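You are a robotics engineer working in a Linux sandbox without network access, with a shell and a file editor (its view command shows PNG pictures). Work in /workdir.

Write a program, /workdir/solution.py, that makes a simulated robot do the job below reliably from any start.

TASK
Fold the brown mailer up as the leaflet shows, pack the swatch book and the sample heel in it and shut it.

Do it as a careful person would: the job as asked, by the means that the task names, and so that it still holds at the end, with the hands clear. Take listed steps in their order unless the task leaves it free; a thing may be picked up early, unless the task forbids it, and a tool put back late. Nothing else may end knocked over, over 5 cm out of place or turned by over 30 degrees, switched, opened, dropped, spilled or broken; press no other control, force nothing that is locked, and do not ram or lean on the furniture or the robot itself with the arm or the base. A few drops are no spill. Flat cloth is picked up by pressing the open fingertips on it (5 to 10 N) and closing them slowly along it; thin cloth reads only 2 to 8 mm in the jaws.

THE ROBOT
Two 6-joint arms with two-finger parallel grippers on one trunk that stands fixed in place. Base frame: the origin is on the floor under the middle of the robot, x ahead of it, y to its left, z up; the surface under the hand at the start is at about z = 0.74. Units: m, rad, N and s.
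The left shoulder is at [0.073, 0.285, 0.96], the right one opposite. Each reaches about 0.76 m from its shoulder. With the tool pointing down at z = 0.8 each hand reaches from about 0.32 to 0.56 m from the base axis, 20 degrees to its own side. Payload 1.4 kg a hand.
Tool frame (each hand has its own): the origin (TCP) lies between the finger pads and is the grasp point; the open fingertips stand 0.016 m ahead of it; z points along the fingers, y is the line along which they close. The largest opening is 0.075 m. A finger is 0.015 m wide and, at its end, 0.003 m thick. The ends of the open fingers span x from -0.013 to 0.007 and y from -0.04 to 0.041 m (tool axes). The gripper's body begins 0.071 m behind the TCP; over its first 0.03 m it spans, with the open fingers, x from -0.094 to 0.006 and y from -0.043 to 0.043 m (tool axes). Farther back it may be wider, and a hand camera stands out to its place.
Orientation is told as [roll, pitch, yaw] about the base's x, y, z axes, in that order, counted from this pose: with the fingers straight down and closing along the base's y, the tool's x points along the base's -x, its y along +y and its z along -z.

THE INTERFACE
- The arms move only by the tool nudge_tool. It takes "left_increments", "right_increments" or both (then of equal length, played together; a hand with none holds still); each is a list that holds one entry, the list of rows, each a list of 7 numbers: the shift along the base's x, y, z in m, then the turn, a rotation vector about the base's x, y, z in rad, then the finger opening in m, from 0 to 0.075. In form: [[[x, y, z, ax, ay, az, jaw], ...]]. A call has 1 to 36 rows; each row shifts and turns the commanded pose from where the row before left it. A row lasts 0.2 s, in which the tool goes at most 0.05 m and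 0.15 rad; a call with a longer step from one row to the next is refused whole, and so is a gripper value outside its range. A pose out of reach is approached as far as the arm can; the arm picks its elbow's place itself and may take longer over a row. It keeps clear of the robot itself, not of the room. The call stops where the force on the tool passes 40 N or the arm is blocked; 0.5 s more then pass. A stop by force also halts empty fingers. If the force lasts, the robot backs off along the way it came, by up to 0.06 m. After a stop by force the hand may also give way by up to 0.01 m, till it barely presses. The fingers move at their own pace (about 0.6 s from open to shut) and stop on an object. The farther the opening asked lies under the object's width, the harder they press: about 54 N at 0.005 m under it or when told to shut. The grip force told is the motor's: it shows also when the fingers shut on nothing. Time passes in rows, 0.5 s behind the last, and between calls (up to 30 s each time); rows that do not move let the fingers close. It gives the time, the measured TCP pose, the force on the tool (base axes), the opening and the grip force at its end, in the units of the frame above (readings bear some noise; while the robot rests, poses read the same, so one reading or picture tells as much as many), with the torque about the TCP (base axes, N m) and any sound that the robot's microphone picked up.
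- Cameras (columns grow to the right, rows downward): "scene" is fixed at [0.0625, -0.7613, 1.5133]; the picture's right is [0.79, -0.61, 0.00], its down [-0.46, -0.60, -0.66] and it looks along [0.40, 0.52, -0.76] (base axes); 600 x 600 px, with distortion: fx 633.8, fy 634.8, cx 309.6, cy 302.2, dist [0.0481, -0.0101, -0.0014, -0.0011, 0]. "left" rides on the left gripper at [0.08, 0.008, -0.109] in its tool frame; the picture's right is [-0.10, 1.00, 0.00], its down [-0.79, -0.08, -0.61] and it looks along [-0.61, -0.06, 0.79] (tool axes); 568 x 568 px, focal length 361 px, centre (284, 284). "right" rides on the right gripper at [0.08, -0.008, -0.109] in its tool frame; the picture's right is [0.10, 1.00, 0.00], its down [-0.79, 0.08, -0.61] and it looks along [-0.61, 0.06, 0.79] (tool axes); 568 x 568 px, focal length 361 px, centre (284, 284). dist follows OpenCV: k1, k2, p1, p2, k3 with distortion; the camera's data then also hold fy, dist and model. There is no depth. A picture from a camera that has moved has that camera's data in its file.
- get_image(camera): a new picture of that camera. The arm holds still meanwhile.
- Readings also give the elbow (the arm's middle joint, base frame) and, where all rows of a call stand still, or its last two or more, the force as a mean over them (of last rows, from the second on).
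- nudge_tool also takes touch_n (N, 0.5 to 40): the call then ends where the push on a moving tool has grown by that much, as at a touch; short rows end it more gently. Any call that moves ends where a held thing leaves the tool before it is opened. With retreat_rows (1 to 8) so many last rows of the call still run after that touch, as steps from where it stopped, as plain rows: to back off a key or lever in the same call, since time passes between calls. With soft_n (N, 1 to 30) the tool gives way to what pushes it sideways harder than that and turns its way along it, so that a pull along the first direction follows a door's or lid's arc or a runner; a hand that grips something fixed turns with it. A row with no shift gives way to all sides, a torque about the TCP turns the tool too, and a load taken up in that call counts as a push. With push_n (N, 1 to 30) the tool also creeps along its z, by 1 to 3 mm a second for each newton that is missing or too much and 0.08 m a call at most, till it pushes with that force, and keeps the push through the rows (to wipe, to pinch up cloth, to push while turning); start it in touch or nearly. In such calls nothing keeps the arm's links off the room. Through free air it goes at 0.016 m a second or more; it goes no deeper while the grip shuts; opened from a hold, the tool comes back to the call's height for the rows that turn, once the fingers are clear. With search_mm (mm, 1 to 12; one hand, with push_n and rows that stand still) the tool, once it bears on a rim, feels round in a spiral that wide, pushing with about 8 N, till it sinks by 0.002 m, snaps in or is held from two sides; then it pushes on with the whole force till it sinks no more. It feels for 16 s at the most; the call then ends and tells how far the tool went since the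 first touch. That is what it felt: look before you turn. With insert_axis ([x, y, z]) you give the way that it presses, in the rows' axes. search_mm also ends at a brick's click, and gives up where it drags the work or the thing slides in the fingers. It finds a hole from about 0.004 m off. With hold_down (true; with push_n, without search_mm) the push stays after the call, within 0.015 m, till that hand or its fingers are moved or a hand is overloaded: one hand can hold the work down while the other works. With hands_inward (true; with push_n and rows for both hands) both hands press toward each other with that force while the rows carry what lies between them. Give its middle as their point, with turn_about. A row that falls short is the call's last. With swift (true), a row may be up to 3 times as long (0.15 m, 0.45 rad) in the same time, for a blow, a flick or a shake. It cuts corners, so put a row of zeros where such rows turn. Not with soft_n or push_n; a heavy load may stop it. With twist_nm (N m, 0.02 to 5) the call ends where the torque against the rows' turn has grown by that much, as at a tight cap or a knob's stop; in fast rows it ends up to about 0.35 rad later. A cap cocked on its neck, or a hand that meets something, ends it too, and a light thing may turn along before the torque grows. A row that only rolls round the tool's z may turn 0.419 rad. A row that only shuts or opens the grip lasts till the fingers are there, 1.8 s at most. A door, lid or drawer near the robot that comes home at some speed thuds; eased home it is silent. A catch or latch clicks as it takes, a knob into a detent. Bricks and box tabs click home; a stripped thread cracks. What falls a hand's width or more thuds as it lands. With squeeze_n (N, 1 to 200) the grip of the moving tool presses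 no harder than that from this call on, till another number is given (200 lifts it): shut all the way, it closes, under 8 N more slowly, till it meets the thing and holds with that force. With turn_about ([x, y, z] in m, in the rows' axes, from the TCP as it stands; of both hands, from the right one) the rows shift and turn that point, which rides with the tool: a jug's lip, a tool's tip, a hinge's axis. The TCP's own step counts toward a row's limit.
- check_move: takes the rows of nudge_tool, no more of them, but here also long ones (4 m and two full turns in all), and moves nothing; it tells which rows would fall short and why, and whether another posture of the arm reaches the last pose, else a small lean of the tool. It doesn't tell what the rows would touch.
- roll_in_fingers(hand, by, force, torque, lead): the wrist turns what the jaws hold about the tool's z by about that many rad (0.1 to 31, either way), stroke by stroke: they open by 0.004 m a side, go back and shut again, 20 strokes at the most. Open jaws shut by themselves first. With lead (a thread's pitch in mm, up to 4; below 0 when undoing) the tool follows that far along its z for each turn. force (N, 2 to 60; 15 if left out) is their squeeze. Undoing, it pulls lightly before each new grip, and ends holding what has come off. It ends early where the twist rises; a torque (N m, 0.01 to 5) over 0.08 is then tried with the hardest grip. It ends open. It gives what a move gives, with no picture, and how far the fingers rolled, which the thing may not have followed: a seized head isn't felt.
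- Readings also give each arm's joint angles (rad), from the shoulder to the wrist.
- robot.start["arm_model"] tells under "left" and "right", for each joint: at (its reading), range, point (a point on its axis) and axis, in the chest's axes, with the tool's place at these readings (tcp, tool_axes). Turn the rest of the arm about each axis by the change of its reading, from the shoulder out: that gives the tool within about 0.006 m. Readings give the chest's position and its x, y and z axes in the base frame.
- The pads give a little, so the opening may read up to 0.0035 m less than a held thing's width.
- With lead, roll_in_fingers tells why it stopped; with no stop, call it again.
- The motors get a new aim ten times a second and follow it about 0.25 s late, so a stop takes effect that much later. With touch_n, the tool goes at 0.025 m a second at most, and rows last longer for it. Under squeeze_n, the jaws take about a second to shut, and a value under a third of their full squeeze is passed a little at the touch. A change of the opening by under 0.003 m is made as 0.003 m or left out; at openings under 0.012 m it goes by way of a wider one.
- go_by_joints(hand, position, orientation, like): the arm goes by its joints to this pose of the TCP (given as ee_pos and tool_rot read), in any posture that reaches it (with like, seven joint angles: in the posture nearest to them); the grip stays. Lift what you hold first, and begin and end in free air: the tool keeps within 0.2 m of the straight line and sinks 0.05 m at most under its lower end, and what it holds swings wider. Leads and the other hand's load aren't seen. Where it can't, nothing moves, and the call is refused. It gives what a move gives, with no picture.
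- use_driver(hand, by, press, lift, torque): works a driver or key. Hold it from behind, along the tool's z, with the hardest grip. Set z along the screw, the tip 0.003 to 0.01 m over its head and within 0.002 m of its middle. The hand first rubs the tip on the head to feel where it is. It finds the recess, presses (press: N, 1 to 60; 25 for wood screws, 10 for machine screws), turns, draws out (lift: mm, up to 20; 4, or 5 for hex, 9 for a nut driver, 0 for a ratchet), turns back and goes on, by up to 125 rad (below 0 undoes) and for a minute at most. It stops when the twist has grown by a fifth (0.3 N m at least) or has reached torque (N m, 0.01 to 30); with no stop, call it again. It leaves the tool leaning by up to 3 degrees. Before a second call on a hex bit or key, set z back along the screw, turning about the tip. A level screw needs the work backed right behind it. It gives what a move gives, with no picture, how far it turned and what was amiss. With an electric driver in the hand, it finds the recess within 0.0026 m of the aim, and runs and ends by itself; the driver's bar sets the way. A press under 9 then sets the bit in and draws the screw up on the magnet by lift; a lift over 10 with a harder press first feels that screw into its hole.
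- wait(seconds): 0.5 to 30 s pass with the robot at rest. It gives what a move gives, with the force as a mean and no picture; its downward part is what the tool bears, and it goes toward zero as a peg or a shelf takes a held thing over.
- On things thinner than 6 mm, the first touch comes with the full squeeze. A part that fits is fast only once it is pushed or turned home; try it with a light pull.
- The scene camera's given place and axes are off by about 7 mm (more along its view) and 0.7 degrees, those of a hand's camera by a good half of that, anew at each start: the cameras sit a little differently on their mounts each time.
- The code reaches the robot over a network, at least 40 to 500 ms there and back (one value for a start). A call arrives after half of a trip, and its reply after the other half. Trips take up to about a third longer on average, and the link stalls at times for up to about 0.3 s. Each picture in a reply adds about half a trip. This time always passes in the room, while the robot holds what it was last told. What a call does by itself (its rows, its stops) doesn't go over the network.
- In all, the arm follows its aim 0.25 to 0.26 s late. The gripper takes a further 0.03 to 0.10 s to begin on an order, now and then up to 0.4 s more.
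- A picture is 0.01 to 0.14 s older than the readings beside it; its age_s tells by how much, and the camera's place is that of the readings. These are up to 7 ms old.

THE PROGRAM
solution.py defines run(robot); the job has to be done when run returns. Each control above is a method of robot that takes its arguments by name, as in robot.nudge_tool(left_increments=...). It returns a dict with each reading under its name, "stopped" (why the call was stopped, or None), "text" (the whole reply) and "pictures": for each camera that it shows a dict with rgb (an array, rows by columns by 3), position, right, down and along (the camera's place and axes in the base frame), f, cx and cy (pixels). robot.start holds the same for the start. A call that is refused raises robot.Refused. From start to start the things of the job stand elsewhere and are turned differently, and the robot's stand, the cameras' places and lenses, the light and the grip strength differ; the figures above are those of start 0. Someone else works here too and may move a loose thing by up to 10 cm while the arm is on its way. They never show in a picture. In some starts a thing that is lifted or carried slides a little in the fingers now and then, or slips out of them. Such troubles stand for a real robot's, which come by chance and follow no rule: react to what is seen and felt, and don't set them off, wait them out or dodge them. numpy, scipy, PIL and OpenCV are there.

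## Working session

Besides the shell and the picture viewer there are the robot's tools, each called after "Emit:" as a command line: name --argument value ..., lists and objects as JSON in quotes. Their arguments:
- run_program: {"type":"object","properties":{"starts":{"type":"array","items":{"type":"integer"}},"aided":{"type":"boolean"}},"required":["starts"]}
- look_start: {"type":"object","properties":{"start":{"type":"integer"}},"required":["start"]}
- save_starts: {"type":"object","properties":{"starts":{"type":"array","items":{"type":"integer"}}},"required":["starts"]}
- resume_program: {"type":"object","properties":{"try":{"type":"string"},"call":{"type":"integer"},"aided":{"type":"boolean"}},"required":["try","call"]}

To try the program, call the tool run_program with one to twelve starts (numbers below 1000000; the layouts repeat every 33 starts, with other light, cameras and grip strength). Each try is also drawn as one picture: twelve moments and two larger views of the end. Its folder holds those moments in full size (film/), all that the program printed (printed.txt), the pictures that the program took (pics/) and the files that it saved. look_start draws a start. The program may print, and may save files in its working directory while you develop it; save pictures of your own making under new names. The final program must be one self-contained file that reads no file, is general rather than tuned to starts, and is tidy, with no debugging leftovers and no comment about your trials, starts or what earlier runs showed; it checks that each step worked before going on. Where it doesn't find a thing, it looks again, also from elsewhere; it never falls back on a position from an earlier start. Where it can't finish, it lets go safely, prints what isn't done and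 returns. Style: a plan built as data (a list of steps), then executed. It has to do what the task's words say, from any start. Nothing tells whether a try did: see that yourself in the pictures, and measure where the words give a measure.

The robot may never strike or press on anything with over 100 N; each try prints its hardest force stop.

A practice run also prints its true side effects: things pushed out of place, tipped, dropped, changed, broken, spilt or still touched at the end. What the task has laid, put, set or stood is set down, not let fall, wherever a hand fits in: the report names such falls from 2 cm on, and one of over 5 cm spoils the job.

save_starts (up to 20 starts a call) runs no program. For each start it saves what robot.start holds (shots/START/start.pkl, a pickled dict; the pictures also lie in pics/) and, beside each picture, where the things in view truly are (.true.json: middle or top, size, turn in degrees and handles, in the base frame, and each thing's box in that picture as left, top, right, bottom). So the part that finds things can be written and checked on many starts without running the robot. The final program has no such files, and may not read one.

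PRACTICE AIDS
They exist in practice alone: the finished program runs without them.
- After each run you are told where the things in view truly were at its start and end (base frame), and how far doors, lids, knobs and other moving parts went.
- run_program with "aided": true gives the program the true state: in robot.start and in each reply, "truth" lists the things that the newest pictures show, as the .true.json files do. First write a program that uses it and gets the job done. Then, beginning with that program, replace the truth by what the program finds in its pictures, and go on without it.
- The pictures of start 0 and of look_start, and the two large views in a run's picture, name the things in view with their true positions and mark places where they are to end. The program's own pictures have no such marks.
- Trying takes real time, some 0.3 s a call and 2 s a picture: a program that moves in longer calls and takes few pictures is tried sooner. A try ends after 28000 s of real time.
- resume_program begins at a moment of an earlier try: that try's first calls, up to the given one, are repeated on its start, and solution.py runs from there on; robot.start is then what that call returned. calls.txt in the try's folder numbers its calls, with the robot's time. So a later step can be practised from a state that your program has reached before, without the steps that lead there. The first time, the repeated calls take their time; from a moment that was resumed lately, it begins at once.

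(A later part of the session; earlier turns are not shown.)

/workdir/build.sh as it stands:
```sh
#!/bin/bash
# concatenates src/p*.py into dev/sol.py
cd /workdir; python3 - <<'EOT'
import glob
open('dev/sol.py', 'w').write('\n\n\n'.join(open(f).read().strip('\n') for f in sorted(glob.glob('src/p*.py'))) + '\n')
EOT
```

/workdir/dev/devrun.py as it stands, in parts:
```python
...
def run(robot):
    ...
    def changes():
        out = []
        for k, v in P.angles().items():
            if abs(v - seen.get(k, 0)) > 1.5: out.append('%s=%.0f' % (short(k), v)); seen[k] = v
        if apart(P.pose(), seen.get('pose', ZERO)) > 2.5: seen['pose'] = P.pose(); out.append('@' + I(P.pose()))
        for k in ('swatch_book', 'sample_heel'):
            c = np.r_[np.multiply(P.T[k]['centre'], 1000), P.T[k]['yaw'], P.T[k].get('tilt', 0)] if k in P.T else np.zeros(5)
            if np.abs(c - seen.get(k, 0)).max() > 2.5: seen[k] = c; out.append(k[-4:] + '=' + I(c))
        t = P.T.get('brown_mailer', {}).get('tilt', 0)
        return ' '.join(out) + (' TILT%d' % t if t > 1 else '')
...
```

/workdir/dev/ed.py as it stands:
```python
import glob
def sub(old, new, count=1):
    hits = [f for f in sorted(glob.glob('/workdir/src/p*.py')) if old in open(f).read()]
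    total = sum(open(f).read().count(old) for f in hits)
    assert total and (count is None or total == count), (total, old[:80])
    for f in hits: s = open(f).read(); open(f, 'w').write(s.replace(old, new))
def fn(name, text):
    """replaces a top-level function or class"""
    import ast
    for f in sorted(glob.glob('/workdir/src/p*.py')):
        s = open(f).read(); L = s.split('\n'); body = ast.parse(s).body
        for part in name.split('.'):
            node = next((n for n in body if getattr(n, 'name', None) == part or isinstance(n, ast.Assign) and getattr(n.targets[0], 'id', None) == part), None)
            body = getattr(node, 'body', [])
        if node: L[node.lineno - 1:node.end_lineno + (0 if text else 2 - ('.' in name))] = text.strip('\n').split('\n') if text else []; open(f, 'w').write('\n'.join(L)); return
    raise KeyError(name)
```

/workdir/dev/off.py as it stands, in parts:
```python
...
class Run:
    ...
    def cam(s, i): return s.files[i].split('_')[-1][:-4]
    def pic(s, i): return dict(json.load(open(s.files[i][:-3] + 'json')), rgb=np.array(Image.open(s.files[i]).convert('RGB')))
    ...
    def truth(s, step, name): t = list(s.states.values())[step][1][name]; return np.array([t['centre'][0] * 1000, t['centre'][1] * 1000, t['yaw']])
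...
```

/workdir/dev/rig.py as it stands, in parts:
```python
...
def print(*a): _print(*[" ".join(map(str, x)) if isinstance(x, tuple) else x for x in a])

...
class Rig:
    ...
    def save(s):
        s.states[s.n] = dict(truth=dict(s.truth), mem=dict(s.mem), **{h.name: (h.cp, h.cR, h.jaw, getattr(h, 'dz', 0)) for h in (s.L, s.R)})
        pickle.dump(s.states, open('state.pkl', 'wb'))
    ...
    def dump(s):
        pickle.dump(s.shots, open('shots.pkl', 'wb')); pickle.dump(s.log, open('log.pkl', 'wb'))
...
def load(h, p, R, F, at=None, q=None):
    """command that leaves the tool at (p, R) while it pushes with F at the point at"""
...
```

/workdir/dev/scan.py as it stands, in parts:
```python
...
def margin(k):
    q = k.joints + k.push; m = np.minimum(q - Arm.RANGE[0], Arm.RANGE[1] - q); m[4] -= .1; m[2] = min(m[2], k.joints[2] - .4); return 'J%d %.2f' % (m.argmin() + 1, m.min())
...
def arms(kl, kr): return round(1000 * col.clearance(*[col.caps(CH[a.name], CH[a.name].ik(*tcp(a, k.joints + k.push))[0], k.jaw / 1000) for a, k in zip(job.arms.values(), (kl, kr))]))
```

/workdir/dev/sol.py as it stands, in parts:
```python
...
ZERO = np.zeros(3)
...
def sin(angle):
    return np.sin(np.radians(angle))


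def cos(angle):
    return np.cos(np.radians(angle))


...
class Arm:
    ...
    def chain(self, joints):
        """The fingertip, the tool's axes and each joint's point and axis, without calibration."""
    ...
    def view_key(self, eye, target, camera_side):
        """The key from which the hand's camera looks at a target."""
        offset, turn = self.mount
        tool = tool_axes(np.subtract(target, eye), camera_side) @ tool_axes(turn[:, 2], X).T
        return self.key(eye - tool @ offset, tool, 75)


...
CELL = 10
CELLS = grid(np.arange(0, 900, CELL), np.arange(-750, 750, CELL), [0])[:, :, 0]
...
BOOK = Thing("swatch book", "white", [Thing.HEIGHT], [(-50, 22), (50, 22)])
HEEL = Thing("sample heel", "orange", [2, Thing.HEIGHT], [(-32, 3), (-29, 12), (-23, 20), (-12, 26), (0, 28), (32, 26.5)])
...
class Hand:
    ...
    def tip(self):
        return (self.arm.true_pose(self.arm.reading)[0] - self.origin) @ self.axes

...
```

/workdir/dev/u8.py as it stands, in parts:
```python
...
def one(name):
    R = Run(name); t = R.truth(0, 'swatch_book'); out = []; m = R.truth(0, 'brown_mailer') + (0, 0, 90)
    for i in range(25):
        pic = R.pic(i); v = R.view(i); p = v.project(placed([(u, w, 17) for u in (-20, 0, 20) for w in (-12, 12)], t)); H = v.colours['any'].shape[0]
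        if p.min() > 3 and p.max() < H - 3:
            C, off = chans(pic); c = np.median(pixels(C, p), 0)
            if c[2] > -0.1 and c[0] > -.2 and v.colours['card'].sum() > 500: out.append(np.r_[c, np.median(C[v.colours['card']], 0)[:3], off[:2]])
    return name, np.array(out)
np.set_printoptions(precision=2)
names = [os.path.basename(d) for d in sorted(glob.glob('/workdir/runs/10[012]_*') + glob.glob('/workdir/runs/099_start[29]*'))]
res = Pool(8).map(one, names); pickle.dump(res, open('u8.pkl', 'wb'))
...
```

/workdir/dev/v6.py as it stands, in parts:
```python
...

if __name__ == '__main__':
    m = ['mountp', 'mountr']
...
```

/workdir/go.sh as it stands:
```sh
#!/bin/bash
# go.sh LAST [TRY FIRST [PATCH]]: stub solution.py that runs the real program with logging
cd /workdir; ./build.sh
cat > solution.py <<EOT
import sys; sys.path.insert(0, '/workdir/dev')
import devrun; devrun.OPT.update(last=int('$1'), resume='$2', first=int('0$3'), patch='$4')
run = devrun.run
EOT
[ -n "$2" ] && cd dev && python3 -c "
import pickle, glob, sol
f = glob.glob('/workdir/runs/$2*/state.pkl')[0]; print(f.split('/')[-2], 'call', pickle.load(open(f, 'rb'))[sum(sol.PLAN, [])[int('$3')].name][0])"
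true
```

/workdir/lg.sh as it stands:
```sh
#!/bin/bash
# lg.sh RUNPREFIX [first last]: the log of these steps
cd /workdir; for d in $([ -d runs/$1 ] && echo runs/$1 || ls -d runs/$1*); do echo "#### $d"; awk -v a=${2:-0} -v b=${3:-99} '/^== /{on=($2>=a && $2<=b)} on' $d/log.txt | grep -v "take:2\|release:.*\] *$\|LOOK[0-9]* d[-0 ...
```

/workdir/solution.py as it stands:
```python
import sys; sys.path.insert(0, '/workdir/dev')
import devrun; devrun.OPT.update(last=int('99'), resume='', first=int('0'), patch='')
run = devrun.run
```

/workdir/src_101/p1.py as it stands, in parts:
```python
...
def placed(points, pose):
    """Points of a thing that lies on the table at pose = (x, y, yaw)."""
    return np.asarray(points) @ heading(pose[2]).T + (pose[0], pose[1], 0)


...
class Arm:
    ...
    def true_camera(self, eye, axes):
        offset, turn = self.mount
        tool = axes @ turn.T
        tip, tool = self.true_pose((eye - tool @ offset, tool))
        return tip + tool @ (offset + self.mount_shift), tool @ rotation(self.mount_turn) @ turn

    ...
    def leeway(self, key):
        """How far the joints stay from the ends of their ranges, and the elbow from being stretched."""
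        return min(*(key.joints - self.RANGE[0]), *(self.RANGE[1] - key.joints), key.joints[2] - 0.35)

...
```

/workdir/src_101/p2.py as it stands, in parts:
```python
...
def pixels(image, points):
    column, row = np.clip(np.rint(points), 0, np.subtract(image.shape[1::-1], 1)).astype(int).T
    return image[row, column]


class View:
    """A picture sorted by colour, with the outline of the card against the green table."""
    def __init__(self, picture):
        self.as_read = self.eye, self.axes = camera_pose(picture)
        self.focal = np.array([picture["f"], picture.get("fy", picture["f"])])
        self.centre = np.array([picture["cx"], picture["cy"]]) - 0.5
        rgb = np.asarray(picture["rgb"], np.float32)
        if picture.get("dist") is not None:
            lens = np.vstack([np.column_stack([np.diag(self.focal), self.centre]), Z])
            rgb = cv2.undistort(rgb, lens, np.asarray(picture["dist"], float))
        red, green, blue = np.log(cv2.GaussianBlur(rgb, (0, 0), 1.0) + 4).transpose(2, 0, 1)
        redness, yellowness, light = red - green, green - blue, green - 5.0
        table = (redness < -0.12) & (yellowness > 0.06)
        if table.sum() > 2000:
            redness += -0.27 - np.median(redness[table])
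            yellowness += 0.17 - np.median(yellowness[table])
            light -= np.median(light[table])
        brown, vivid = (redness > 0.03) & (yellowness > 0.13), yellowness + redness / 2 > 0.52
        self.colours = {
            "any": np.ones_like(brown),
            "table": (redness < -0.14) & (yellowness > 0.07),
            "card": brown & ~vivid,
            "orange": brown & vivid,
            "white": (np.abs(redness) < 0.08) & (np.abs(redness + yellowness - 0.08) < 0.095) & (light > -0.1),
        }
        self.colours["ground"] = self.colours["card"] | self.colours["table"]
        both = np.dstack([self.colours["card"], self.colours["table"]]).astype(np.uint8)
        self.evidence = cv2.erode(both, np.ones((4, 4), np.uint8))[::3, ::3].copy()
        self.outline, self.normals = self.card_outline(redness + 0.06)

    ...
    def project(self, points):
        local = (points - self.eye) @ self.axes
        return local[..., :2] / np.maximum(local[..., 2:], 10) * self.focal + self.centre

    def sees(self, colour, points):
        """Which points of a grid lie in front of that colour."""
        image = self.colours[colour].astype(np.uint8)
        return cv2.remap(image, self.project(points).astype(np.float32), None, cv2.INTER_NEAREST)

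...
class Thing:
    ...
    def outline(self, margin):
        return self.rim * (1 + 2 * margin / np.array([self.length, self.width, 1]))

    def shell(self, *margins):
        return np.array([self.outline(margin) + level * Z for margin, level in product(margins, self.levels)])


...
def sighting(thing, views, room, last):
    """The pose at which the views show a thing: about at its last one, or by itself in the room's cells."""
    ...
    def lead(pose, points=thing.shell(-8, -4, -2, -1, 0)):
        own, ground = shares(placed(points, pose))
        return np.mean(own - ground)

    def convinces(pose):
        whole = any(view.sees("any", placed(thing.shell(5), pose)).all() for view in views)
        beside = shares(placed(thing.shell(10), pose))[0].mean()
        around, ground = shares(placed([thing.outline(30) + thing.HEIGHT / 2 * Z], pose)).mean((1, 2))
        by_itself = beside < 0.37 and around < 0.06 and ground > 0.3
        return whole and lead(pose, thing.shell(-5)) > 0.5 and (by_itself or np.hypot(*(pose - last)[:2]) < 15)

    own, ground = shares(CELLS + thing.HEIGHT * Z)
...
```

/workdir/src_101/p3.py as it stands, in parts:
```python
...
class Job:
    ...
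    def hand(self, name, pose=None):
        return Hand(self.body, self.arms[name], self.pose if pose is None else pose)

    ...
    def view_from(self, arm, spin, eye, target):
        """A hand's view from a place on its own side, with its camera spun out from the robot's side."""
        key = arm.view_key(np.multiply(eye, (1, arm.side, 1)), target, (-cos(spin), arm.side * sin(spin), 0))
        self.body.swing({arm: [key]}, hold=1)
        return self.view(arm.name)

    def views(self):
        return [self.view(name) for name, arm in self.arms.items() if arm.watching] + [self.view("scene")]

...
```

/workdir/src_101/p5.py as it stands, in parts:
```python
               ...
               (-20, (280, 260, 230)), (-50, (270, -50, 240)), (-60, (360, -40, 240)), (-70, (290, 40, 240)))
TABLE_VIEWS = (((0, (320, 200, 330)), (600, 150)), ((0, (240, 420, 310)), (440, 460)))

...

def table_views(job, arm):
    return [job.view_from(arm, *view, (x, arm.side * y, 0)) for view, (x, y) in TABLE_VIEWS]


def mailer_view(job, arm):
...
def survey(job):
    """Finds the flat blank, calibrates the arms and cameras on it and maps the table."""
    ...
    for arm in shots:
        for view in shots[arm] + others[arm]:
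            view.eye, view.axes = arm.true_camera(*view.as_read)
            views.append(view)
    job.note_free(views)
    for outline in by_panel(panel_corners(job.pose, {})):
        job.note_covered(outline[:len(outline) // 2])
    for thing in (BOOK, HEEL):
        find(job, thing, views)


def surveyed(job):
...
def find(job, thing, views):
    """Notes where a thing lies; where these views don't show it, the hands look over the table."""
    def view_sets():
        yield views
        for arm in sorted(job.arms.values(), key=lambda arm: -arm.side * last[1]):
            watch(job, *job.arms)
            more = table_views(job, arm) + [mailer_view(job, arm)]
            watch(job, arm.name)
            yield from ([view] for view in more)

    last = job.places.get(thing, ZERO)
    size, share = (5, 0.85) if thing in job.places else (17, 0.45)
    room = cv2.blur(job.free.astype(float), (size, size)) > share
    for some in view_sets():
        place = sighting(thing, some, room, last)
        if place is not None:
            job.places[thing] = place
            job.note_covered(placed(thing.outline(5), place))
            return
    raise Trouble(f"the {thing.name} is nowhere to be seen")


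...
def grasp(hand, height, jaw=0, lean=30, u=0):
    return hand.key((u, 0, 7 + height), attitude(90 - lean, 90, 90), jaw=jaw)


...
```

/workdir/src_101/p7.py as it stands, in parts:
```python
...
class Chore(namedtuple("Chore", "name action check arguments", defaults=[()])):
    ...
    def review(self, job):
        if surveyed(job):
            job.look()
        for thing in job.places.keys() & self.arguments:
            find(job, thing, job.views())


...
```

```bash
cd /workdir/dev; cat > u9.py <<'E'
"""replays the survey of logged runs; caches calibrated cameras + free map in cache/NAME.pkl"""
from off import *
from multiprocessing import Pool
import os, sys
def prep(name):
    f = f'cache/{name}.pkl'; R = Run(name)
    if not os.path.exists(f):
        job = pickle.loads(list(R.states.values())[0][2]); n = iter(range(99)); got = {}
        def view(camera):
            i = next(n); assert R.cam(i) == camera; v = View(R.pic(i)); v.i = i
            v.eye, v.axes = job.arms[camera].true_camera(*v.as_read) if camera in job.arms else job.scene_camera; return v
        def swing(paths, hold=0):
            for a in paths: a.watching = False
        job.view, job.body.swing = view, swing; old = sol.find; sol.find = lambda job, thing, views: got.update(views=views)
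        survey(job); sol.find = old; del job.view, job.body.swing
        pickle.dump((job, [(v.i, v.eye, v.axes) for v in got['views']]), open(f, 'wb'))
    R.job, cams = pickle.load(open(f, 'rb')); R.survey = []
    for i, eye, axes in cams: v = View(R.pic(i)); v.eye, v.axes, v.i = eye, axes, i; R.survey.append(v)
    return R
def scores(thing, views, pose):
    def shares(points):
        seen = np.array([sum(view.sees(colour, points) for view in views) for colour in (thing.colour, "ground")]); return seen / (seen.sum(0) + 0.1)
    own, ground = shares(placed(thing.shell(-5), pose))
    whole = [v.i for v in views if v.sees("any", placed(thing.shell(5), pose)).all()]
    return 'whole%d lead %.2f beside %.2f around %.2f ground %.2f' % (len(whole), np.mean(own - ground), shares(placed(thing.shell(10), pose))[0].mean(), *shares(placed([thing.outline(30) + 8.5 * Z], pose)).mean((1, 2)))
def one(name):
    try: R = prep(name)
    except Trouble as t: return f'{name} {t}'
    out = name; room = cv2.blur(R.job.free.astype(float), (17, 17)) > .45
    for thing, k in ((BOOK, 'swatch_book'), (HEEL, 'sample_heel')):
        t = R.truth(0, k); p = sighting(thing, R.survey, room, ZERO)
        ok = p is not None and np.hypot(*(p - t)[:2]) < 25
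        out += ' | ' + ('ok ' if ok else f'BAD {p} room {pixels(room, (t[None] - CELLS[0, 0])[:, 1::-1] / CELL)} ') + scores(thing, R.survey, p if ok else t + (R.job.pose - R.truth(0, 'brown_mailer')) * (1, 1, 0)).replace('0.', '.').replace('lead ', '').replace('beside ', '').replace('around ', '').replace('ground ', '')
    return out
NAMES = [os.path.basename(d) for d in sorted(glob.glob('/workdir/runs/10[012]_*') + glob.glob('/workdir/runs/099_start[29]*') + glob.glob('/workdir/runs/098_start[24]'))]
if __name__ == '__main__':
    os.makedirs('cache', exist_ok=True); print('\n'.join(Pool(8).map(one, NAMES)))
E
nproc; time python3 u9.py
```

```text
2
098_start2 | ok whole9 .89 .00 .00 .99 | ok whole7 .74 .17 .00 .98
098_start4 | ok whole8 .85 .03 .00 .98 | ok whole11 .80 .26 .01 .98
099_start20 | ok whole7 .74 .03 .00 .99 | ok whole8 .59 .24 .00 .98
099_start21 | ok whole5 .81 .06 .00 .98 | ok whole10 .75 .23 .00 .99
099_start22 | ok whole5 .95 .00 .00 .98 | ok whole10 .63 .26 .00 .98
099_start23 | ok whole6 .71 .00 .00 .98 | ok whole7 .74 .18 .00 .98
099_start9 | ok whole5 .71 .02 .00 .97 | ok whole12 .71 .24 .00 .99
100_start10 | ok whole6 .55 .00 .00 .98 | ok whole8 .71 .22 .00 .97
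100_start11 | ok whole6 .75 .02 .00 .97 | ok whole10 .66 .28 .00 .99
100_start12 | ok whole3 .74 .03 .00 .98 | ok whole12 .73 .24 .00 .99
100_start14 | ok whole5 .97 .00 .00 .98 | ok whole8 .73 .18 .00 .98
100_start30 | ok whole3 .86 .00 .02 .96 | ok whole13 .67 .26 .01 .98
100_start6 | ok whole1 .89 .00 .00 .96 | ok whole9 .72 .21 .00 .98
100_start7 | ok whole2 .97 .00 .00 .97 | ok whole14 .81 .30 .00 .99
100_start8 | ok whole3 .87 .03 .00 .97 | ok whole12 .81 .23 .00 .99
101_start0 | BAD None room [ True] whole7 .50 .01 .00 .98 | ok whole9 .76 .21 .00 .98
101_start1 | ok whole3 .84 .00 .00 .97 | ok whole14 .87 .28 .01 .98
101_start13 | ok whole4 .91 .02 .00 .98 | ok whole12 .89 .22 .00 .99
101_start15 | ok whole7 .97 .02 .00 .98 | ok whole11 .80 .22 .00 .99
101_start16 | ok whole2 .80 .03 .00 .97 | ok whole11 .86 .19 .00 .99
101_start17 | ok whole8 .61 .00 .00 .99 | ok whole7 .69 .25 .00 .98
101_start3 | ok whole2 .78 .13 .00 .88 | ok whole12 .68 .28 .00 .99
101_start5 | ok whole3 .84 .00 .00 .97 | ok whole7 .66 .24 .00 .98
101_start6 | ok whole1 .90 .00 .00 .96 | ok whole9 .73 .20 .00 .98
102_start18 | BAD None room [ True] whole4 .96 .08 .06 .90 | ok whole7 .81 .15 .00 .98
102_start19 | ok whole4 .90 .00 .00 .98 | ok whole12 .76 .23 .00 .99
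102_start24 | ok whole5 .92 .02 .00 .99 | ok whole7 .66 .23 .01 .97
102_start25 | ok whole5 .85 .01 .00 .97 | ok whole7 .63 .18 .00 .98
102_start26 | BAD None room [ True] whole2 .77 .12 .14 .82 | ok whole10 .84 .23 .01 .98
102_start27 | ok whole1 .67 .06 .00 .96 | ok whole11 .82 .22 .00 .99
102_start28 | ok whole5 .92 .01 .00 .98 | ok whole10 .76 .24 .01 .98
102_start29 | ok whole2 .95 .01 .00 .96 | ok whole9 .74 .24 .00 .98
102_start31 | ok whole3 .92 .00 .00 .98 | ok whole14 .69 .27 .00 .99
102_start32 | BAD None room [ True] whole7 -.02 .00 .00 .98 | ok whole12 .65 .25 .01 .98
real	2m47.959s
user	5m17.064s
sys	0m1.634s
```

```bash
cd /workdir; ./lg.sh 102_start18 1 1 | cut -c1-150 | head -24; cd dev; python3 -c "
from off import *
for n in ('102_start18','102_start26'):
    R=Run(n); j=R.job; print(n, list(j.places.values()), R.truth(0,'swatch_book'))
    p=list(j.places.values())[0]
    for turn in (0,180):
      h=j.hand('left',p+(0,0,turn))
      for lean in (15,0,30,45,-15): print(turn,lean,[(round(h.arm.leeway(k),2), k.joints) for k in [grasp(h,z,75,lean,-10) for z in (0,80)]])
"
```

```text
#### runs/102_start18
== 1 set the swatch book aside (#130, 270 s)
  TROUBLE the swatch book is out of reach
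  MISS 1 set the swatch book aside
== 1 set the swatch book aside (#143, 292 s)
 #147 pick_up:8 l[420,109,83 e11,-8,31 g75.0 r-2,-3,0] 
  TROUBLE something holds a hand back
  MISS 1 set the swatch book aside
== 1 set the swatch book aside (#172, 345 s)
  TROUBLE the swatch book is out of reach
  MISS 1 set the swatch book aside
== 1 set the swatch book aside (#185, 366 s)
 #189 pick_up:8 l[437,109,82 e12,-5,30 g75.0 r-2,-3,0] 
  TROUBLE something holds a hand back
  MISS 1 set the swatch book aside
== 1 set the swatch book aside (#207, 404 s)
 #211 pick_up:8 l[429,115,61 e4,2,9 g75.0] 
  TROUBLE the swatch book is out of reach
  MISS 1 set the swatch book aside
== 1 set the swatch book aside (#234, 451 s)
  TROUBLE the swatch book is out of reach
  MISS 1 set the swatch book aside
FAILED set the swatch book aside the swatch book is out of reach
END #248 
102_start18 [array([681.9, 143.9, 213.1]), array([ 287.8, -442.9,   -4.4])] [ 328.  269. -176.]
0 15 [(np.float64(-0.3), array([-0.2,  1.4,  0.3,  1.6,  0.2,  2.4])), (np.float64(-0.3), array([-0.2,  1.3,  0.3,  1.7,  0.2,  2.4]))]
0 0 [(np.float64(-0.23), array([-0.3,  1.5,  0.3,  1.4,  0. ,  2.3])), (np.float64(-0.23), array([-0.3,  1.3,  0.3,  1.5,  0. ,  2.3]))]
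0 30 [(np.float64(-0.4), array([-0.2,  1.5,  0.3,  1.8,  0.4,  2.5])), (np.float64(-0.4), array([-0.2,  1.4,  0.3,  1.9,  0.4,  2.5]))]
0 45 [(np.float64(-0.54), array([-0.1,  1.5,  0.3,  2. ,  0.5,  2.6])), (np.float64(-0.55), array([-0.1,  1.4,  0.3,  2.1,  0.5,  2.6]))]
0 -15 [(np.float64(-0.19), array([-0.3,  1.5,  0.3,  1.2, -0.2,  2.2])), (np.float64(-0.19), array([-0.3,  1.3,  0.3,  1.3, -0.2,  2.2]))]
180 15 [(np.float64(-0.01), array([-0.2,  1.4,  0.3,  1.2, -0.1, -0.8])), (np.float64(-0.01), array([-0.2,  1.3,  0.3,  1.4, -0.1, -0.8]))]
180 0 [(np.float64(-0.01), array([-0.2,  1.5,  0.3,  1.4,  0. , -0.8])), (np.float64(-0.01), array([-0.2,  1.3,  0.3,  1.5,  0. , -0.8]))]
180 30 [(np.float64(-0.01), array([-0.3,  1.5,  0.3,  1. , -0.4, -0.8])), (np.float64(-0.01), array([-0.3,  1.3,  0.3,  1.2, -0.4, -0.8]))]
180 45 [(np.float64(-0.01), array([-0.4,  1.5,  0.3,  0.8, -0.6, -0.8])), (np.float64(-0.01), array([-0.4,  1.4,  0.3,  1. , -0.6, -0.8]))]
180 -15 [(np.float64(-0.02), array([-0.1,  1.5,  0.3,  1.6,  0.2, -0.7])), (np.float64(-0.14), array([-0.1,  1.4,  0.3,  1.7,  0.2, -0.7]))]
102_start26 [array([808.8,  48.4, 216.9]), array([ 396.6, -470.9,   -8.8])] [ 377.  263. -160.]
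0 15 [(np.float64(-0.21), array([-0.3,  1.5,  0.3,  1.5,  0.2,  2.3])), (np.float64(-0.21), array([-0.3,  1.4,  0.3,  1.6,  0.2,  2.3]))]
0 0 [(np.float64(-0.15), array([-0.4,  1.5,  0.3,  1.3, -0. ,  2.2])), (np.float64(-0.15), array([-0.4,  1.4,  0.3,  1.4, -0. ,  2.2]))]
0 30 [(np.float64(-0.32), array([-0.3,  1.5,  0.3,  1.6,  0.4,  2.4])), (np.float64(-0.32), array([-0.3,  1.4,  0.3,  1.7,  0.4,  2.4]))]
0 45 [(np.float64(-0.46), array([-0.2,  1.5,  0.3,  1.8,  0.5,  2.5])), (np.float64(-0.46), array([-0.2,  1.4,  0.3,  1.9,  0.5,  2.5]))]
0 -15 [(np.float64(-0.11), array([-0.4,  1.5,  0.3,  1.2, -0.3,  2.2])), (np.float64(-0.11), array([-0.4,  1.4,  0.3,  1.3, -0.3,  2.2]))]
180 15 [(np.float64(-0.01), array([-0.4,  1.5,  0.3,  1.2, -0.3, -0.9])), (np.float64(-0.01), array([-0.4,  1.3,  0.3,  1.3, -0.3, -0.9]))]
180 0 [(np.float64(-0.01), array([-0.3,  1.5,  0.3,  1.3, -0. , -0.9])), (np.float64(-0.01), array([-0.3,  1.4,  0.3,  1.4, -0. , -0.9]))]
180 30 [(np.float64(-0.01), array([-0.4,  1.5,  0.3,  1. , -0.5, -0.9])), (np.float64(-0.01), array([-0.4,  1.4,  0.3,  1.1, -0.5, -0.9]))]
180 45 [(np.float64(-0.01), array([-0.5,  1.5,  0.3,  0.8, -0.7, -0.9])), (np.float64(-0.01), array([-0.5,  1.4,  0.3,  1. , -0.7, -0.9]))]
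180 -15 [(np.float64(-0.01), array([-0.3,  1.5,  0.3,  1.5,  0.2, -0.8])), (np.float64(-0.02), array([-0.3,  1.4,  0.3,  1.5,  0.2, -0.8]))]
```

```bash
cd /workdir/dev; python3 - <<'E'
from ed import *
sub('''(np.abs(redness) < 0.08) & (np.abs(redness + yellowness - 0.08) < 0.095) & (light > -0.1)''', '''(np.abs(redness + 0.01) < 0.09) & (np.abs(yellowness - 0.02) < 0.11) & (light > 0)''')
E
../build.sh; cat > u10.py <<'E'
from u9 import *
def two(name):
    R = prep(name); room = cv2.blur(R.job.free.astype(float), (17, 17)) > .45; t = R.truth(0, 'swatch_book'); hits = 0; bad = []
    extra = range(25, 31) if name[-6:] in ('tart18', 'tart26', 'tart32') else []
    for i in [v.i for v in R.survey if v.i in (4, 12, 13, 14, 22, 23, 24)] + list(extra):
        v = R.view(i); p = sighting(BOOK, [v], room, ZERO)
        if p is None: continue
        if np.hypot(*(p - t)[:2]) < 30: hits += 1
        else:
            im = R.pic(i)['rgb'].copy(); cv2.polylines(im, [v.project(placed(BOOK.shell(0)[0], p)).astype(np.int32)], True, (255, 0, 0), 3); bad.append((i, p, scores(BOOK, [v], p), cv2.resize(im, (250, 250))))
    return name, hits, bad
res = Pool(2).map(two, NAMES); tiles = []
print([h for _, h, _ in res])
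for n, h, bad in res:
    for i, p, s, im in bad: print(n, i, p, s); tiles.append(im)
tiles = tiles[:12]; tiles += [tiles[0] * 0] * (-len(tiles) % 4); Image.fromarray(np.vstack([np.hstack(tiles[i:i + 4]) for i in range(0, len(tiles), 4)])).save('u7.png')
E
time python3 u10.py
```

```text
multiprocessing.pool.RemoteTraceback: 
"""
Traceback (most recent call last):
  File "/workdir/dev/u10.py", line 10, in two
    im = R.pic(i)['rgb'].copy(); cv2.polylines(im, [v.project(placed(BOOK.shell(0)[0], p)).astype(np.int32)], True, (255, 0, 0), 3); bad.append((i, p, scores(BOOK, [v], p), cv2.resize(im, (250, 250))))
                                                                                                                                                       ~~~~~~^^^^^^^^^^^^^^
  File "/workdir/dev/u9.py", line 24, in scores
    whole = [v.i for v in views if v.sees("any", placed(thing.shell(5), pose)).all()]
             ^^^
AttributeError: 'View' object has no attribute 'i'
"""

The above exception was the direct cause of the following exception:

Traceback (most recent call last):
  File "/workdir/dev/u10.py", line 12, in <module>
    res = Pool(2).map(two, NAMES); tiles = []
AttributeError: 'View' object has no attribute 'i'

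real	0m23.347s
user	0m43.386s
sys	0m0.541s
```

View /workdir/dev/u7.png

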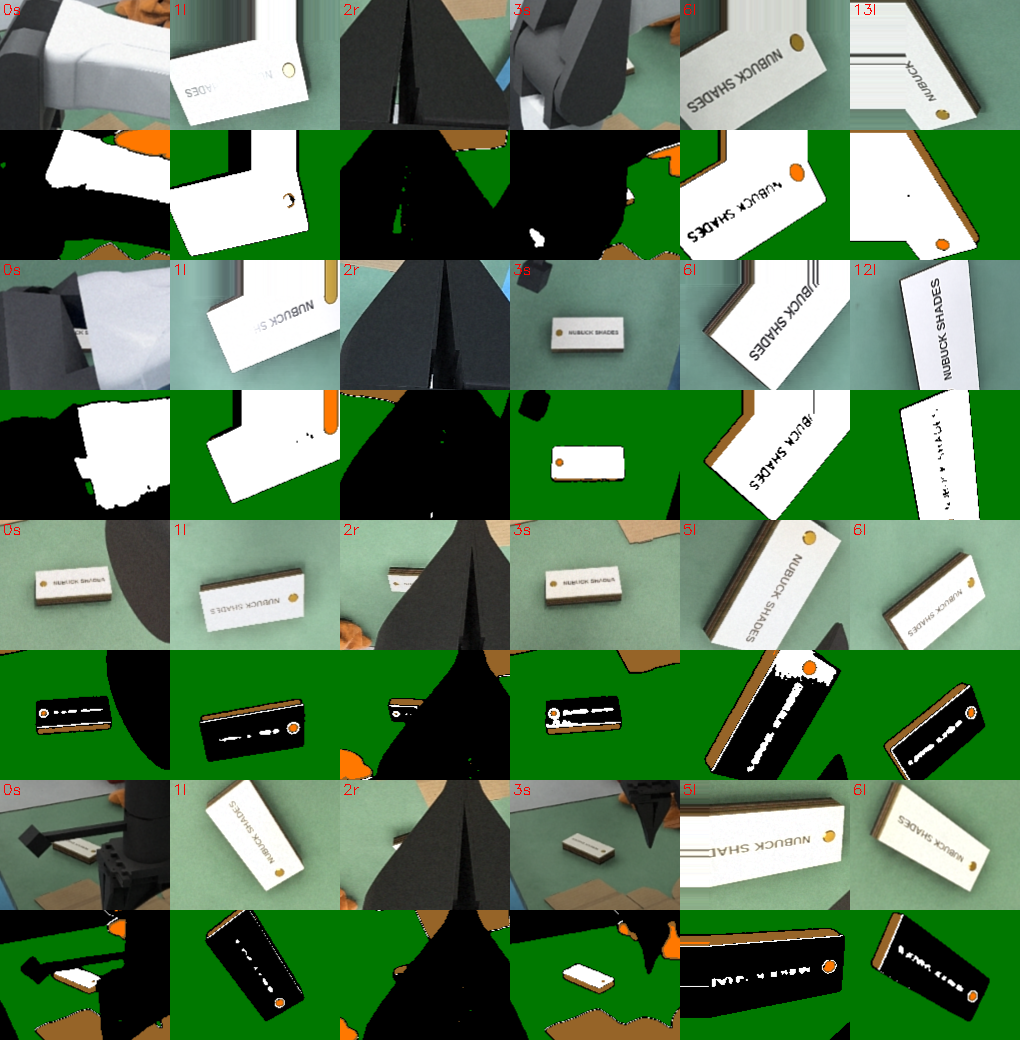

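```bash
cd /workdir/dev
sed -i 's/v = R.view(i); p = sighting/v = R.view(i); v.i = i; p = sighting/' u10.py; python3 u10.py
```

```text
[1, 2, 2, 2, 1, 1, 1, 1, 2, 2, 1, 1, 1, 1, 1, 1, 1, 2, 2, 2, 2, 0, 0, 1, 0, 2, 1, 0, 0, 1, 2, 0, 2, 3]
100_start6 12 [860.6   3.5 165. ] whole1 lead 0.53 beside 0.08 around 0.06 ground 0.45
100_start8 12 [787.7  -0.7 168.8] whole1 lead 0.68 beside 0.23 around 0.04 ground 0.45
101_start0 23 [ 687.9 -130.4  245. ] whole1 lead 0.78 beside 0.25 around 0.04 ground 0.49
101_start1 12 [805.7  31.5   3.8] whole1 lead 0.62 beside 0.08 around 0.04 ground 0.53
101_start5 12 [801.2  35.7 165. ] whole1 lead 0.76 beside 0.11 around 0.06 ground 0.49
101_start6 12 [859.4   4.1 -15. ] whole1 lead 0.57 beside 0.08 around 0.06 ground 0.45
102_start18 22 [685.7 147.6  37.5] whole1 lead 0.62 beside 0.15 around 0.04 ground 0.47
102_start18 28 [675.8 134.4 229.4] whole1 lead 0.72 beside 0.21 around 0.04 ground 0.49
102_start26 12 [825.7  67.  -11.2] whole1 lead 0.64 beside 0.23 around 0.04 ground 0.55
102_start26 25 [814.5  49.8 214.4] whole1 lead 0.83 beside 0.30 around 0.06 ground 0.64
```

View /workdir/dev/u7.png

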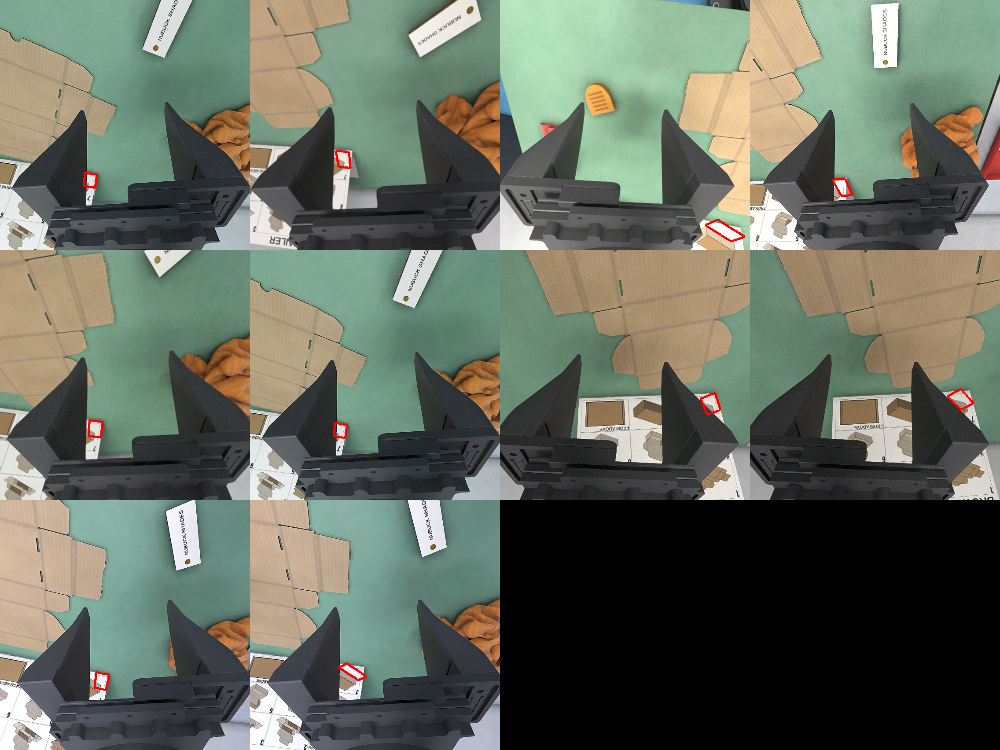

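```bash
cd /workdir/dev; grep -n "^CELL" sol.py; cat > s31.py <<'E'
from scan import *
from off import Run
R = Run('102_start26'); pic = R.pic(12); dark = cv2.blur(pic['rgb'].max(2), (9, 9)) < 85; dark[:230] = 0; dark[470:] = 1
arm = job.arms['left']; v = View(pic); v.colours['open'] = ~dark
def cover(spin, eye, target):
    key = arm.view_key(np.array(eye, float), (*target, 0), (-cos(spin), sin(spin), 0)); tip, tool, _ = arm.chain(key.joints)
    v.eye, v.axes = tip + tool @ arm.mount[0], tool @ arm.mount[1]; print(spin, eye, target, margin(key), key.joints, tip)
    ok = lambda p: v.sees('open', placed(BOOK.shell(5), p)).all() and v.sees('open', placed(BOOK.shell(30), p)).mean() > .75
    return np.array([[[ok((x, y, a)) for a in (0, 45, 90, 135)] for y in range(560, -1, -20)] for x in range(640, 199, -40)])
V = [cover(0, (320, 200, 330), (600, 150)), cover(0, (240, 420, 310), (440, 460)), cover(0, (230, 230, 330), (400, 210)), cover(0, (320, 380, 330), (620, 380))]
for n in (2, 3, 4): print('\n'.join(''.join(map(str, r)) for r in np.any(V[:n], 0).sum(2)), '\n')
E
python3 s31.py
```

```text
365:CELL = 10
366:CELLS = grid(np.arange(0, 900, CELL), np.arange(-750, 750, CELL), [0])[:, :, 0]
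0 (320, 200, 330) (600, 150) J4 0.22 [-0.3  0.5  1.3  1.3  0.1 -0.3] [405.4 182.4 210.1]
0 (240, 420, 310) (440, 460) J4 0.38 [ 0.3  0.2  1.8  1.2 -0.2  0.3] [309.1 437.3 180. ]
0 (230, 230, 330) (400, 210) J4 0.18 [-0.3  0.2  1.8  1.3  0.  -0.2] [286.5 222.2 193.1]
0 (320, 380, 330) (620, 380) J4 0.26 [ 0.2  0.4  1.4  1.3 -0.1  0.2] [410.2 380.5 212.3]
00000000000000000244444200000
00000012200000000144444100000
00244444100000000144444100000
00244443001300000244444200011
00144441002442222444444423244
00144441000244444444444444444
00144421000002344444444444444
12344422000111000000000000000
44444444333440000000000000000
44444444444200000000000000000
00000000000000000000000000000
00000000000000000000000000000 

00000000000000000244444200000
00000012200000000144444100000
00244444100000000144444100000
00244443001300000344444200011
00144441002442244444444423244
00144441000244444444444444444
00144421000002344444444444444
12344422100111014441000000121
44444444344440124442100224420
44444444444444444444444444200
00000000002344444444444442000
00000000000000000000000000000 

00000044444400000244444210000
00000034444200000144444100000
00244444444100000144444100000
41244444444310011444444200011
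44444444444444444444444423244
44444444444444444444444444444
00144432234444444444444444444
12344422100111014441000000121
44444444344440124442100224420
44444444444444444444444444200
00000000002344444444444442000
00000000000000000000000000000 
```

```bash
cd /workdir/dev; cat > s32.py <<'E'
from scan import *
from off import Run
R = Run('102_start26'); pic = R.pic(12); dark = cv2.blur(pic['rgb'].max(2), (9, 9)) < 85; dark[:230] = 0; dark[470:] = 1
dark[:15] = 1; dark[:, :15] = 1; dark[:, -15:] = 1
arm = job.arms['left']; v = View(pic); v.colours['open'] = ~dark
P = [(x, y, a) for x in range(600, 239, -30) for y in range(560, 39, -20) for a in (0, 90)]
A, B = [np.array([placed(BOOK.shell(m)[0], p) for p in P]) for m in (5, 30)]
C = []
for spin, x, y, z, ahead in product((0,), range(180, 400, 30), range(140, 480, 30), (310, 340, 370), (150, 200, 250, 300)):
    key = arm.view_key(np.array((x, y, z), float), (x + ahead, y, 0), (-cos(spin), sin(spin), 0)); tip, tool, _ = arm.chain(key.joints)
    if arm.leeway(key) < .2 or tip[0] < 270 or tip[0] > 430 or tip[2] < 175: continue
    v.eye, v.axes = tip + tool @ arm.mount[0], tool @ arm.mount[1]
    C.append(((x, y, z, x + ahead), v.sees('open', A).all(1) & (v.sees('open', B).mean(1) > .75)))
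M = np.array([c for _, c in C]); rng = np.random.default_rng(0)
for n in (3, 4):
    best = None
    for _ in range(40):
        S = list(rng.integers(len(M), size=n))
        for it in range(3 * n): S[it % n] = (M | M[[s for j, s in enumerate(S) if j != it % n]].any(0)).sum(1).argmax()
        sc = M[S].any(0).mean()
        if best is None or sc > best[0]: best = sc, S
    print(best[0], [C[s][0] for s in best[1]]); print('\n'.join(''.join(map(str, r)) for r in M[best[1]].any(0).reshape(13, -1, 2).sum(2)))
E
python3 s32.py
```

```text
0.7336182336182336 [(210, 200, 340, 460), (270, 320, 340, 570), (210, 470, 340, 460)]
122222221222222222222200000
022222221222222222222100000
012222221122221222222100000
122222211122221222222021000
122222211122221122221221000
012222222222222222222210000
012222222222222222222100000
012222222222222222221000000
122222222222222222222111122
222222222222222222222222222
222222222222222222222222221
111122222221111112222222200
000000000000000000000000000
0.8276353276353277 [(210, 380, 340, 410), (210, 470, 340, 510), (180, 140, 310, 480), (300, 230, 340, 600)]
122222221000112222222222200
022222220001112222222222100
012222221122112222222222100
012222222222112222222222022
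012222222222122222222222222
012222222222222222222222220
012222222222222222222222200
122222222222222222222222000
222222222222221112222222111
222222222222222222222222222
222222222222122222222222222
222222222222222221001111121
001111122222222200000000000
```

```bash
cd /workdir/dev; cat > e1.py <<'E'
from ed import *
sub('''        by_itself = beside < 0.37 and around < 0.06 and ground > 0.3
        return whole and lead(pose, thing.shell(-5)) > 0.5 and (by_itself or np.hypot(*(pose - last)[:2]) < 15)
''', '''        moved = np.hypot(*(pose - last)[:2])
        by_itself = beside < 0.37 and around < 0.06 and ground > (0.3 if moved < 130 else 0.72)
        return whole and lead(pose, thing.shell(-5)) > 0.5 and (by_itself or moved < 15)
''')
E
python3 e1.py; ../build.sh; sed -i 's/p = sighting(thing, R.survey, room, ZERO)/R.survey = [v for v in R.survey if R.cam(v.i) != "scene"]; p = sighting(thing, R.survey, room, ZERO)/; s/Pool(8)/Pool(2)/' u9.py; python3 u9.py | awk '{print $1,$3,$4,$5,$7,$8,"|",$10,$12,$13}' | paste - - 
```

```text
098_start2 ok whole8 .91 .00 .99 | ok .62 .23	098_start4 ok whole7 .85 .00 .98 | ok .67 .31
099_start20 ok whole6 .74 .00 .98 | ok .50 .29	099_start21 ok whole4 .81 .00 .97 | ok .71 .27
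099_start22 ok whole4 .95 .00 .97 | ok .62 .26	099_start23 ok whole5 .68 .00 .98 | ok .69 .21
099_start9 ok whole4 .91 .00 .97 | ok .70 .25	100_start10 ok whole5 .75 .00 .97 | ok .74 .18
100_start11 ok whole5 .68 .00 .97 | ok .65 .27	100_start12 ok whole2 .71 .00 .96 | ok .72 .26
100_start14 ok whole4 .97 .00 .97 | ok .61 .18	100_start30 ok whole2 .83 .00 .97 | ok .65 .25
100_start6 BAD None room True] whole0 | .00 .80 |	100_start7 ok whole1 .96 .00 .84 | ok .80 .29
100_start8 ok whole2 .85 .00 .93 | ok .79 .25	101_start0 ok whole6 .71 .00 .98 | ok .69 .26
101_start1 ok whole2 .85 .00 .96 | ok .84 .28	101_start13 ok whole3 .88 .00 .97 | ok .89 .25
101_start15 ok whole6 .98 .00 .98 | ok .83 .23	101_start16 ok whole1 .77 .00 .94 | ok .73 .23
101_start17 ok whole6 .78 .00 .98 | ok .65 .29	101_start3 ok whole1 .78 .00 .88 | ok .69 .28
101_start5 ok whole2 .83 .00 .93 | ok .69 .26	101_start6 BAD None room True] whole0 | .00 .80 |
102_start18 ok whole3 .97 .00 .96 | ok .73 .19	102_start19 ok whole3 .97 .00 .97 | ok .68 .25
102_start24 ok whole4 .92 .00 .99 | ok .70 .22	102_start25 ok whole4 .94 .00 .97 | ok .74 .21
102_start26 ok whole1 .81 .00 .95 | ok .82 .24	102_start27 BAD None room True] whole0 | .08 .83 |
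102_start28 ok whole4 .84 .00 .97 | ok .75 .26	102_start29 ok whole1 .94 .00 .96 | ok .74 .24
102_start31 ok whole2 .91 .00 .97 | ok .68 .29	102_start32 ok whole6 .86 .00 .98 | ok .78 .23
```

```bash
cd /workdir/dev; cat > u11.py <<'E'
from u9 import *
def chans(pic):
    rgb = np.asarray(pic['rgb'], np.float32); red, green, blue = np.log(cv2.GaussianBlur(rgb, (0, 0), 1.0) + 4).transpose(2, 0, 1)
    r, y, l = red - green, green - blue, green - 5.0; table = (r < -0.12) & (y > 0.06); off = np.median(r[table]), np.median(y[table]), np.median(l[table])
    return np.dstack([r - .27 - off[0], y + .17 - off[1], l - off[2]])
np.set_printoptions(precision=2)
for name in ('099_start20', '098_start2', '100_start14'):
    R = prep(name); V = [v for v in R.survey if R.cam(v.i) != 'scene']; room = cv2.blur(R.job.free.astype(float), (17, 17)) > .45; p = sighting(HEEL, V, room, ZERO); print(name, p)
    for v in V:
        pts = placed(HEEL.shell(-5), p)
        if v.sees('any', pts).all() and v.sees('orange', pts).mean() + v.sees('ground', pts).mean() > .3:
            c = np.median(pixels(chans(R.pic(v.i)), v.project(placed(HEEL.shell(-12)[1], p))), 0)
            print('  ', v.i, int(np.linalg.norm(v.eye - placed(ZERO, p))), *[v.sees(k, pts).mean(1) for k in ('orange', 'card', 'table')], c)
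E
python3 u11.py
```

```text
099_start20 [ 420.19 -430.88  -98.75]
   5 772 [0.71 1.  ] [0.06 0.  ] [0.06 0.  ] [ 0.31  0.64 -0.33]
   8 739 [0.77 0.89] [0.03 0.11] [0. 0.] [ 0.29  0.64 -0.34]
   20 534 [0.46 0.51] [0.03 0.03] [0. 0.] [ 0.29  0.62 -0.34]
   23 361 [0.57 0.57] [0.03 0.  ] [0.4 0.4] [ 0.32  0.66 -0.44]
098_start2 [ 332.69 -500.19   22.5 ]
   5 851 [1.   0.49] [0.   0.43] [0. 0.] [ 0.28  0.56 -0.19]
   6 881 [0.37 0.  ] [0.09 0.29] [0. 0.] [-0.06 -0.01 -0.75]
   8 793 [1.   0.46] [0.   0.11] [0.   0.17] [ 0.2   0.44 -0.11]
   23 319 [1. 1.] [0. 0.] [0. 0.] [ 0.31  0.65 -0.22]
100_start14 [ 654.5  -271.5   -51.25]
   5 661 [0.51 0.54] [0.03 0.06] [0. 0.] [ 0.28  0.61 -0.16]
   6 772 [0.83 0.71] [0.06 0.26] [0. 0.] [ 0.29  0.64 -0.1 ]
   8 679 [0.69 0.49] [0.06 0.2 ] [0.   0.03] [ 0.28  0.58 -0.04]
   11 530 [0.77 1.  ] [0.03 0.  ] [0.14 0.  ] [ 0.3   0.68 -0.13]
   22 469 [0.26 0.34] [0.03 0.11] [0.2 0. ] [ 0.14  0.4  -0.48]
```

```bash
cd /workdir/dev; cat > e1.py <<'E'
from ed import *
fn('TABLE_VIEWS', '''
# Each view is (the camera's place on the arm's own side, how far ahead on the table it looks).
TABLE_VIEWS = (((215, 200, 340), 240), ((310, 200, 335), 290), ((280, 340, 340), 300), ((210, 470, 340), 250))
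''')
fn('table_views', '''
def table_views(job, arm):
    return [job.view_from(arm, 0, (x, y, z), (x + ahead, arm.side * y, 0)) for (x, y, z), ahead in TABLE_VIEWS]
''')
sub('''        find(job, thing, views)

''', '''        find(job, thing, sum(others.values(), []))

''')
sub('''            yield from ([view] for view in more)''', '''            yield from [more] + [[view] for view in more]''')
sub("for some in view_sets():", "for some in filter(None, view_sets()):")
sub("find(job, thing, job.views())", "find(job, thing, [])")
E
python3 e1.py; cd ..; ./go.sh 99; cd dev; python3 - <<'E'
from scan import *
for a in job.arms.values():
  for (x, y, z), ahead in TABLE_VIEWS:
    k = a.view_key(np.array((x, a.side*y, z), float), (x + ahead, a.side*y, 0), (-1, 0, 0)); print(margin(k), k.joints, a.chain(k.joints)[0])
E
cd ..; ./lg.sh 102_start31 16 16 | cut -c1-170 | head -24; ./lg.sh 102_start19 | grep -B12 -A3 "nowhere" | cut -c1-170;  ./lg.sh 102_start29 4 4 | cut -c1-150 | grep -v take:
```

```text
J4 0.20 [-0.38  0.14  1.74  1.33 -0.05 -0.38] [290.01 200.52 212.12]
J4 0.18 [-0.3   0.44  1.31  1.35 -0.09 -0.3 ] [397.26 200.52 215.15]
J4 0.26 [ 0.08  0.24  1.56  1.27 -0.07  0.08] [368.39 340.52 220.98]
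J4 0.27 [ 0.52  0.17  1.69  1.26 -0.07  0.52] [287.47 470.52 213.6 ]
J4 0.20 [0.38 0.14 1.74 1.33 0.06 0.38] [ 290.44 -202.03  211.19]
J4 0.18 [0.29 0.44 1.31 1.35 0.09 0.29] [ 397.79 -202.03  214.27]
J4 0.27 [-0.08  0.24  1.56  1.26  0.07 -0.08] [ 368.93 -342.03  220.1 ]
J4 0.27 [-0.52  0.17  1.69  1.26  0.08 -0.52] [ 287.92 -472.03  212.67]
#### runs/102_start31
== 16 roll the left side wall over (#279, 542 s)
 #281 LOOK34 d-1,0,0 lfe=88(99) lt=-1(4) rfe=88(93) ro=6(0) ri=-6(0) 
 #283 roll:29 l[-21,211,15 e-6,0,0] lo=3 li=21
 #284 roll:30 l[-25,95,96 e-5,-3,4 g39.6] lo=90 lbe=90 lt=9
 #285 roll:33 l[-26,95,94 e-11,-13,28 g38.1 r-4,-2,-5] li=27 lt=15 @463,1,0
  TROUBLE something holds a hand back
 #286 let_go:8 l[-27,96,96 e-1,1,3 g38.9] li=22 lt=8
 #288 let_go:8 l[-65,150,113 e-3,-2,1 g57.7] lo=49 lbe=85 li=19 lt=5
 #292 let_go:8 r[-67,57,11 e0,0,-3 g22.2] front=75
 #293 let_go:8 r[-69,92,65 e-1,1,-10 g22.2] rfe=87
 #298 LOOK35 d1,1,0 lfe=87(99) lo=53(49) lt=-43(5) li=64(19) 
  MISS 16 roll the left side wall over
== 16 roll the left side wall over (#298, 577 s)
 #301 LOOK36 d0,0,0 lfe=88(99) lt=-42(5) li=64(19) 
 #302 take:3 r[-68,54,26 e1,0,5 g55.1] 
 #303 take:4 r[-67,54,26 e2,0,5 g2.2] @468,0,1
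 #304 take:7 r[-63,53,26 e1,0,4 g2.2] front=86
 #305 take:8 r[-65,56,22 e-1,3,1 g2.2] @467,2,0
 #307 LOOK37 d1,0,0 lfe=87(99) lt=-41(5) li=62(19) 
 #309 roll:29 l[-21,208,17 e-6,-3,2] 
 #310 roll:30 l[-29,98,91 e-9,-1,-1 g40.0] lo=90 lbe=91 lt=9
 #311 roll:33 l[-19,103,74 e-4,-5,8 g36.6] li=24
 #312 roll:33 l[-20,100,66 e-5,-2,2 g34.4] li=36 lt=15
== 0 find the mailer, the swatch book and the sample heel (#0, 0 s)
 #1 stand_aside:2 @401,-176,15 book=409,170,748,119,0 heel=443,-542,748,12,0
== 1 set the swatch book aside (#51, 104 s)
 #55 pick_up:8 l[97,335,54 e1,1,2 g75.0] 
 #57 straddle:4 l[96,333,38 e1,1,1 g75.0] 
 #58 straddle:4 l[95,332,8 e0,1,1 g75.0] 
 #59 pick_up:13 l[96,333,8 e1,1,1 g43.6] 
 #60 pick_up:14 l[91,335,16 e-3,3,-6 g43.4] book=405,172,757,119,1
 #61 set_aside:3 l[154,516,22 e0,-1,0 g43.4] book=420,360,764,-160,1
 #62 set_aside:5 l[154,516,7 e1,0,0 g43.4] book=420,360,749,-160,1
 #63 open_a_little:2 l[154,516,7 e0,0,0 g53.5] 
 #64 set_aside:6 l[127,513,89 e-2,1,-4 g53.5] 
  TROUBLE the swatch book is nowhere to be seen
== 2 set the sample heel aside (#86, 173 s)
== 3 slide the blank within reach of both hands (#86, 173 s)
 #88 slide:11 l[-12,136,4 e1,1,1] r[12,133,1 e-1,-1,-2] 
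#### runs/102_start29
== 4 pry the right lid wing up (#82, 149 s)
 #91 pry_up:11 r[198,167,0 e0,-2,0] 
 #92 pry_up:12 r[196,144,1 e-2,-5,1] l[164,28,-3 e-11,-2,-6] Fl-1,7,25=26 
 #93 pry_up:14 r[197,143,14 e-1,-3,-4] rw=13
 #94 pry_up:14 r[197,139,25 e-1,-3,-2] rw=26
 #95 pry_up:14 r[201,85,36 e3,-53,3 r-10,-2,-1] rw=7
 #96 wait 1.5 
 #97 pry_up:18 r[197,169,65 e-1,0,-3] l[164,30,-5 e-11,1,-8] Fl-2,2,26=25 
 #100 LOOK5 d5,-2,0 rw=8(7) 
  MISS 4 pry the right lid wing up
== 4 pry the right lid wing up (#100, 184 s)
 #104 pry_up:11 r[199,169,0 e1,0,0] 
 #105 pry_up:12 r[197,147,1 e-1,-2,1] l[165,26,-6 e-11,-2,-9] Fl-3,7,25=25 
 #106 pry_up:14 r[197,142,18 e-1,-3,0] rw=26
 #107 pry_up:14 r[197,135,29 e-1,-7,3] rw=41
 #108 pry_up:14 r[197,124,39 e-1,-13,6] rw=58
 #109 wait 1.5 
 #110 pry_up:18 r[198,169,65 e0,0,-3] l[165,29,-5 e-11,1,-8] Fl-2,0,25=25 rw=30
 #113 LOOK7 d5,-1,0 rw=29(30) 
```

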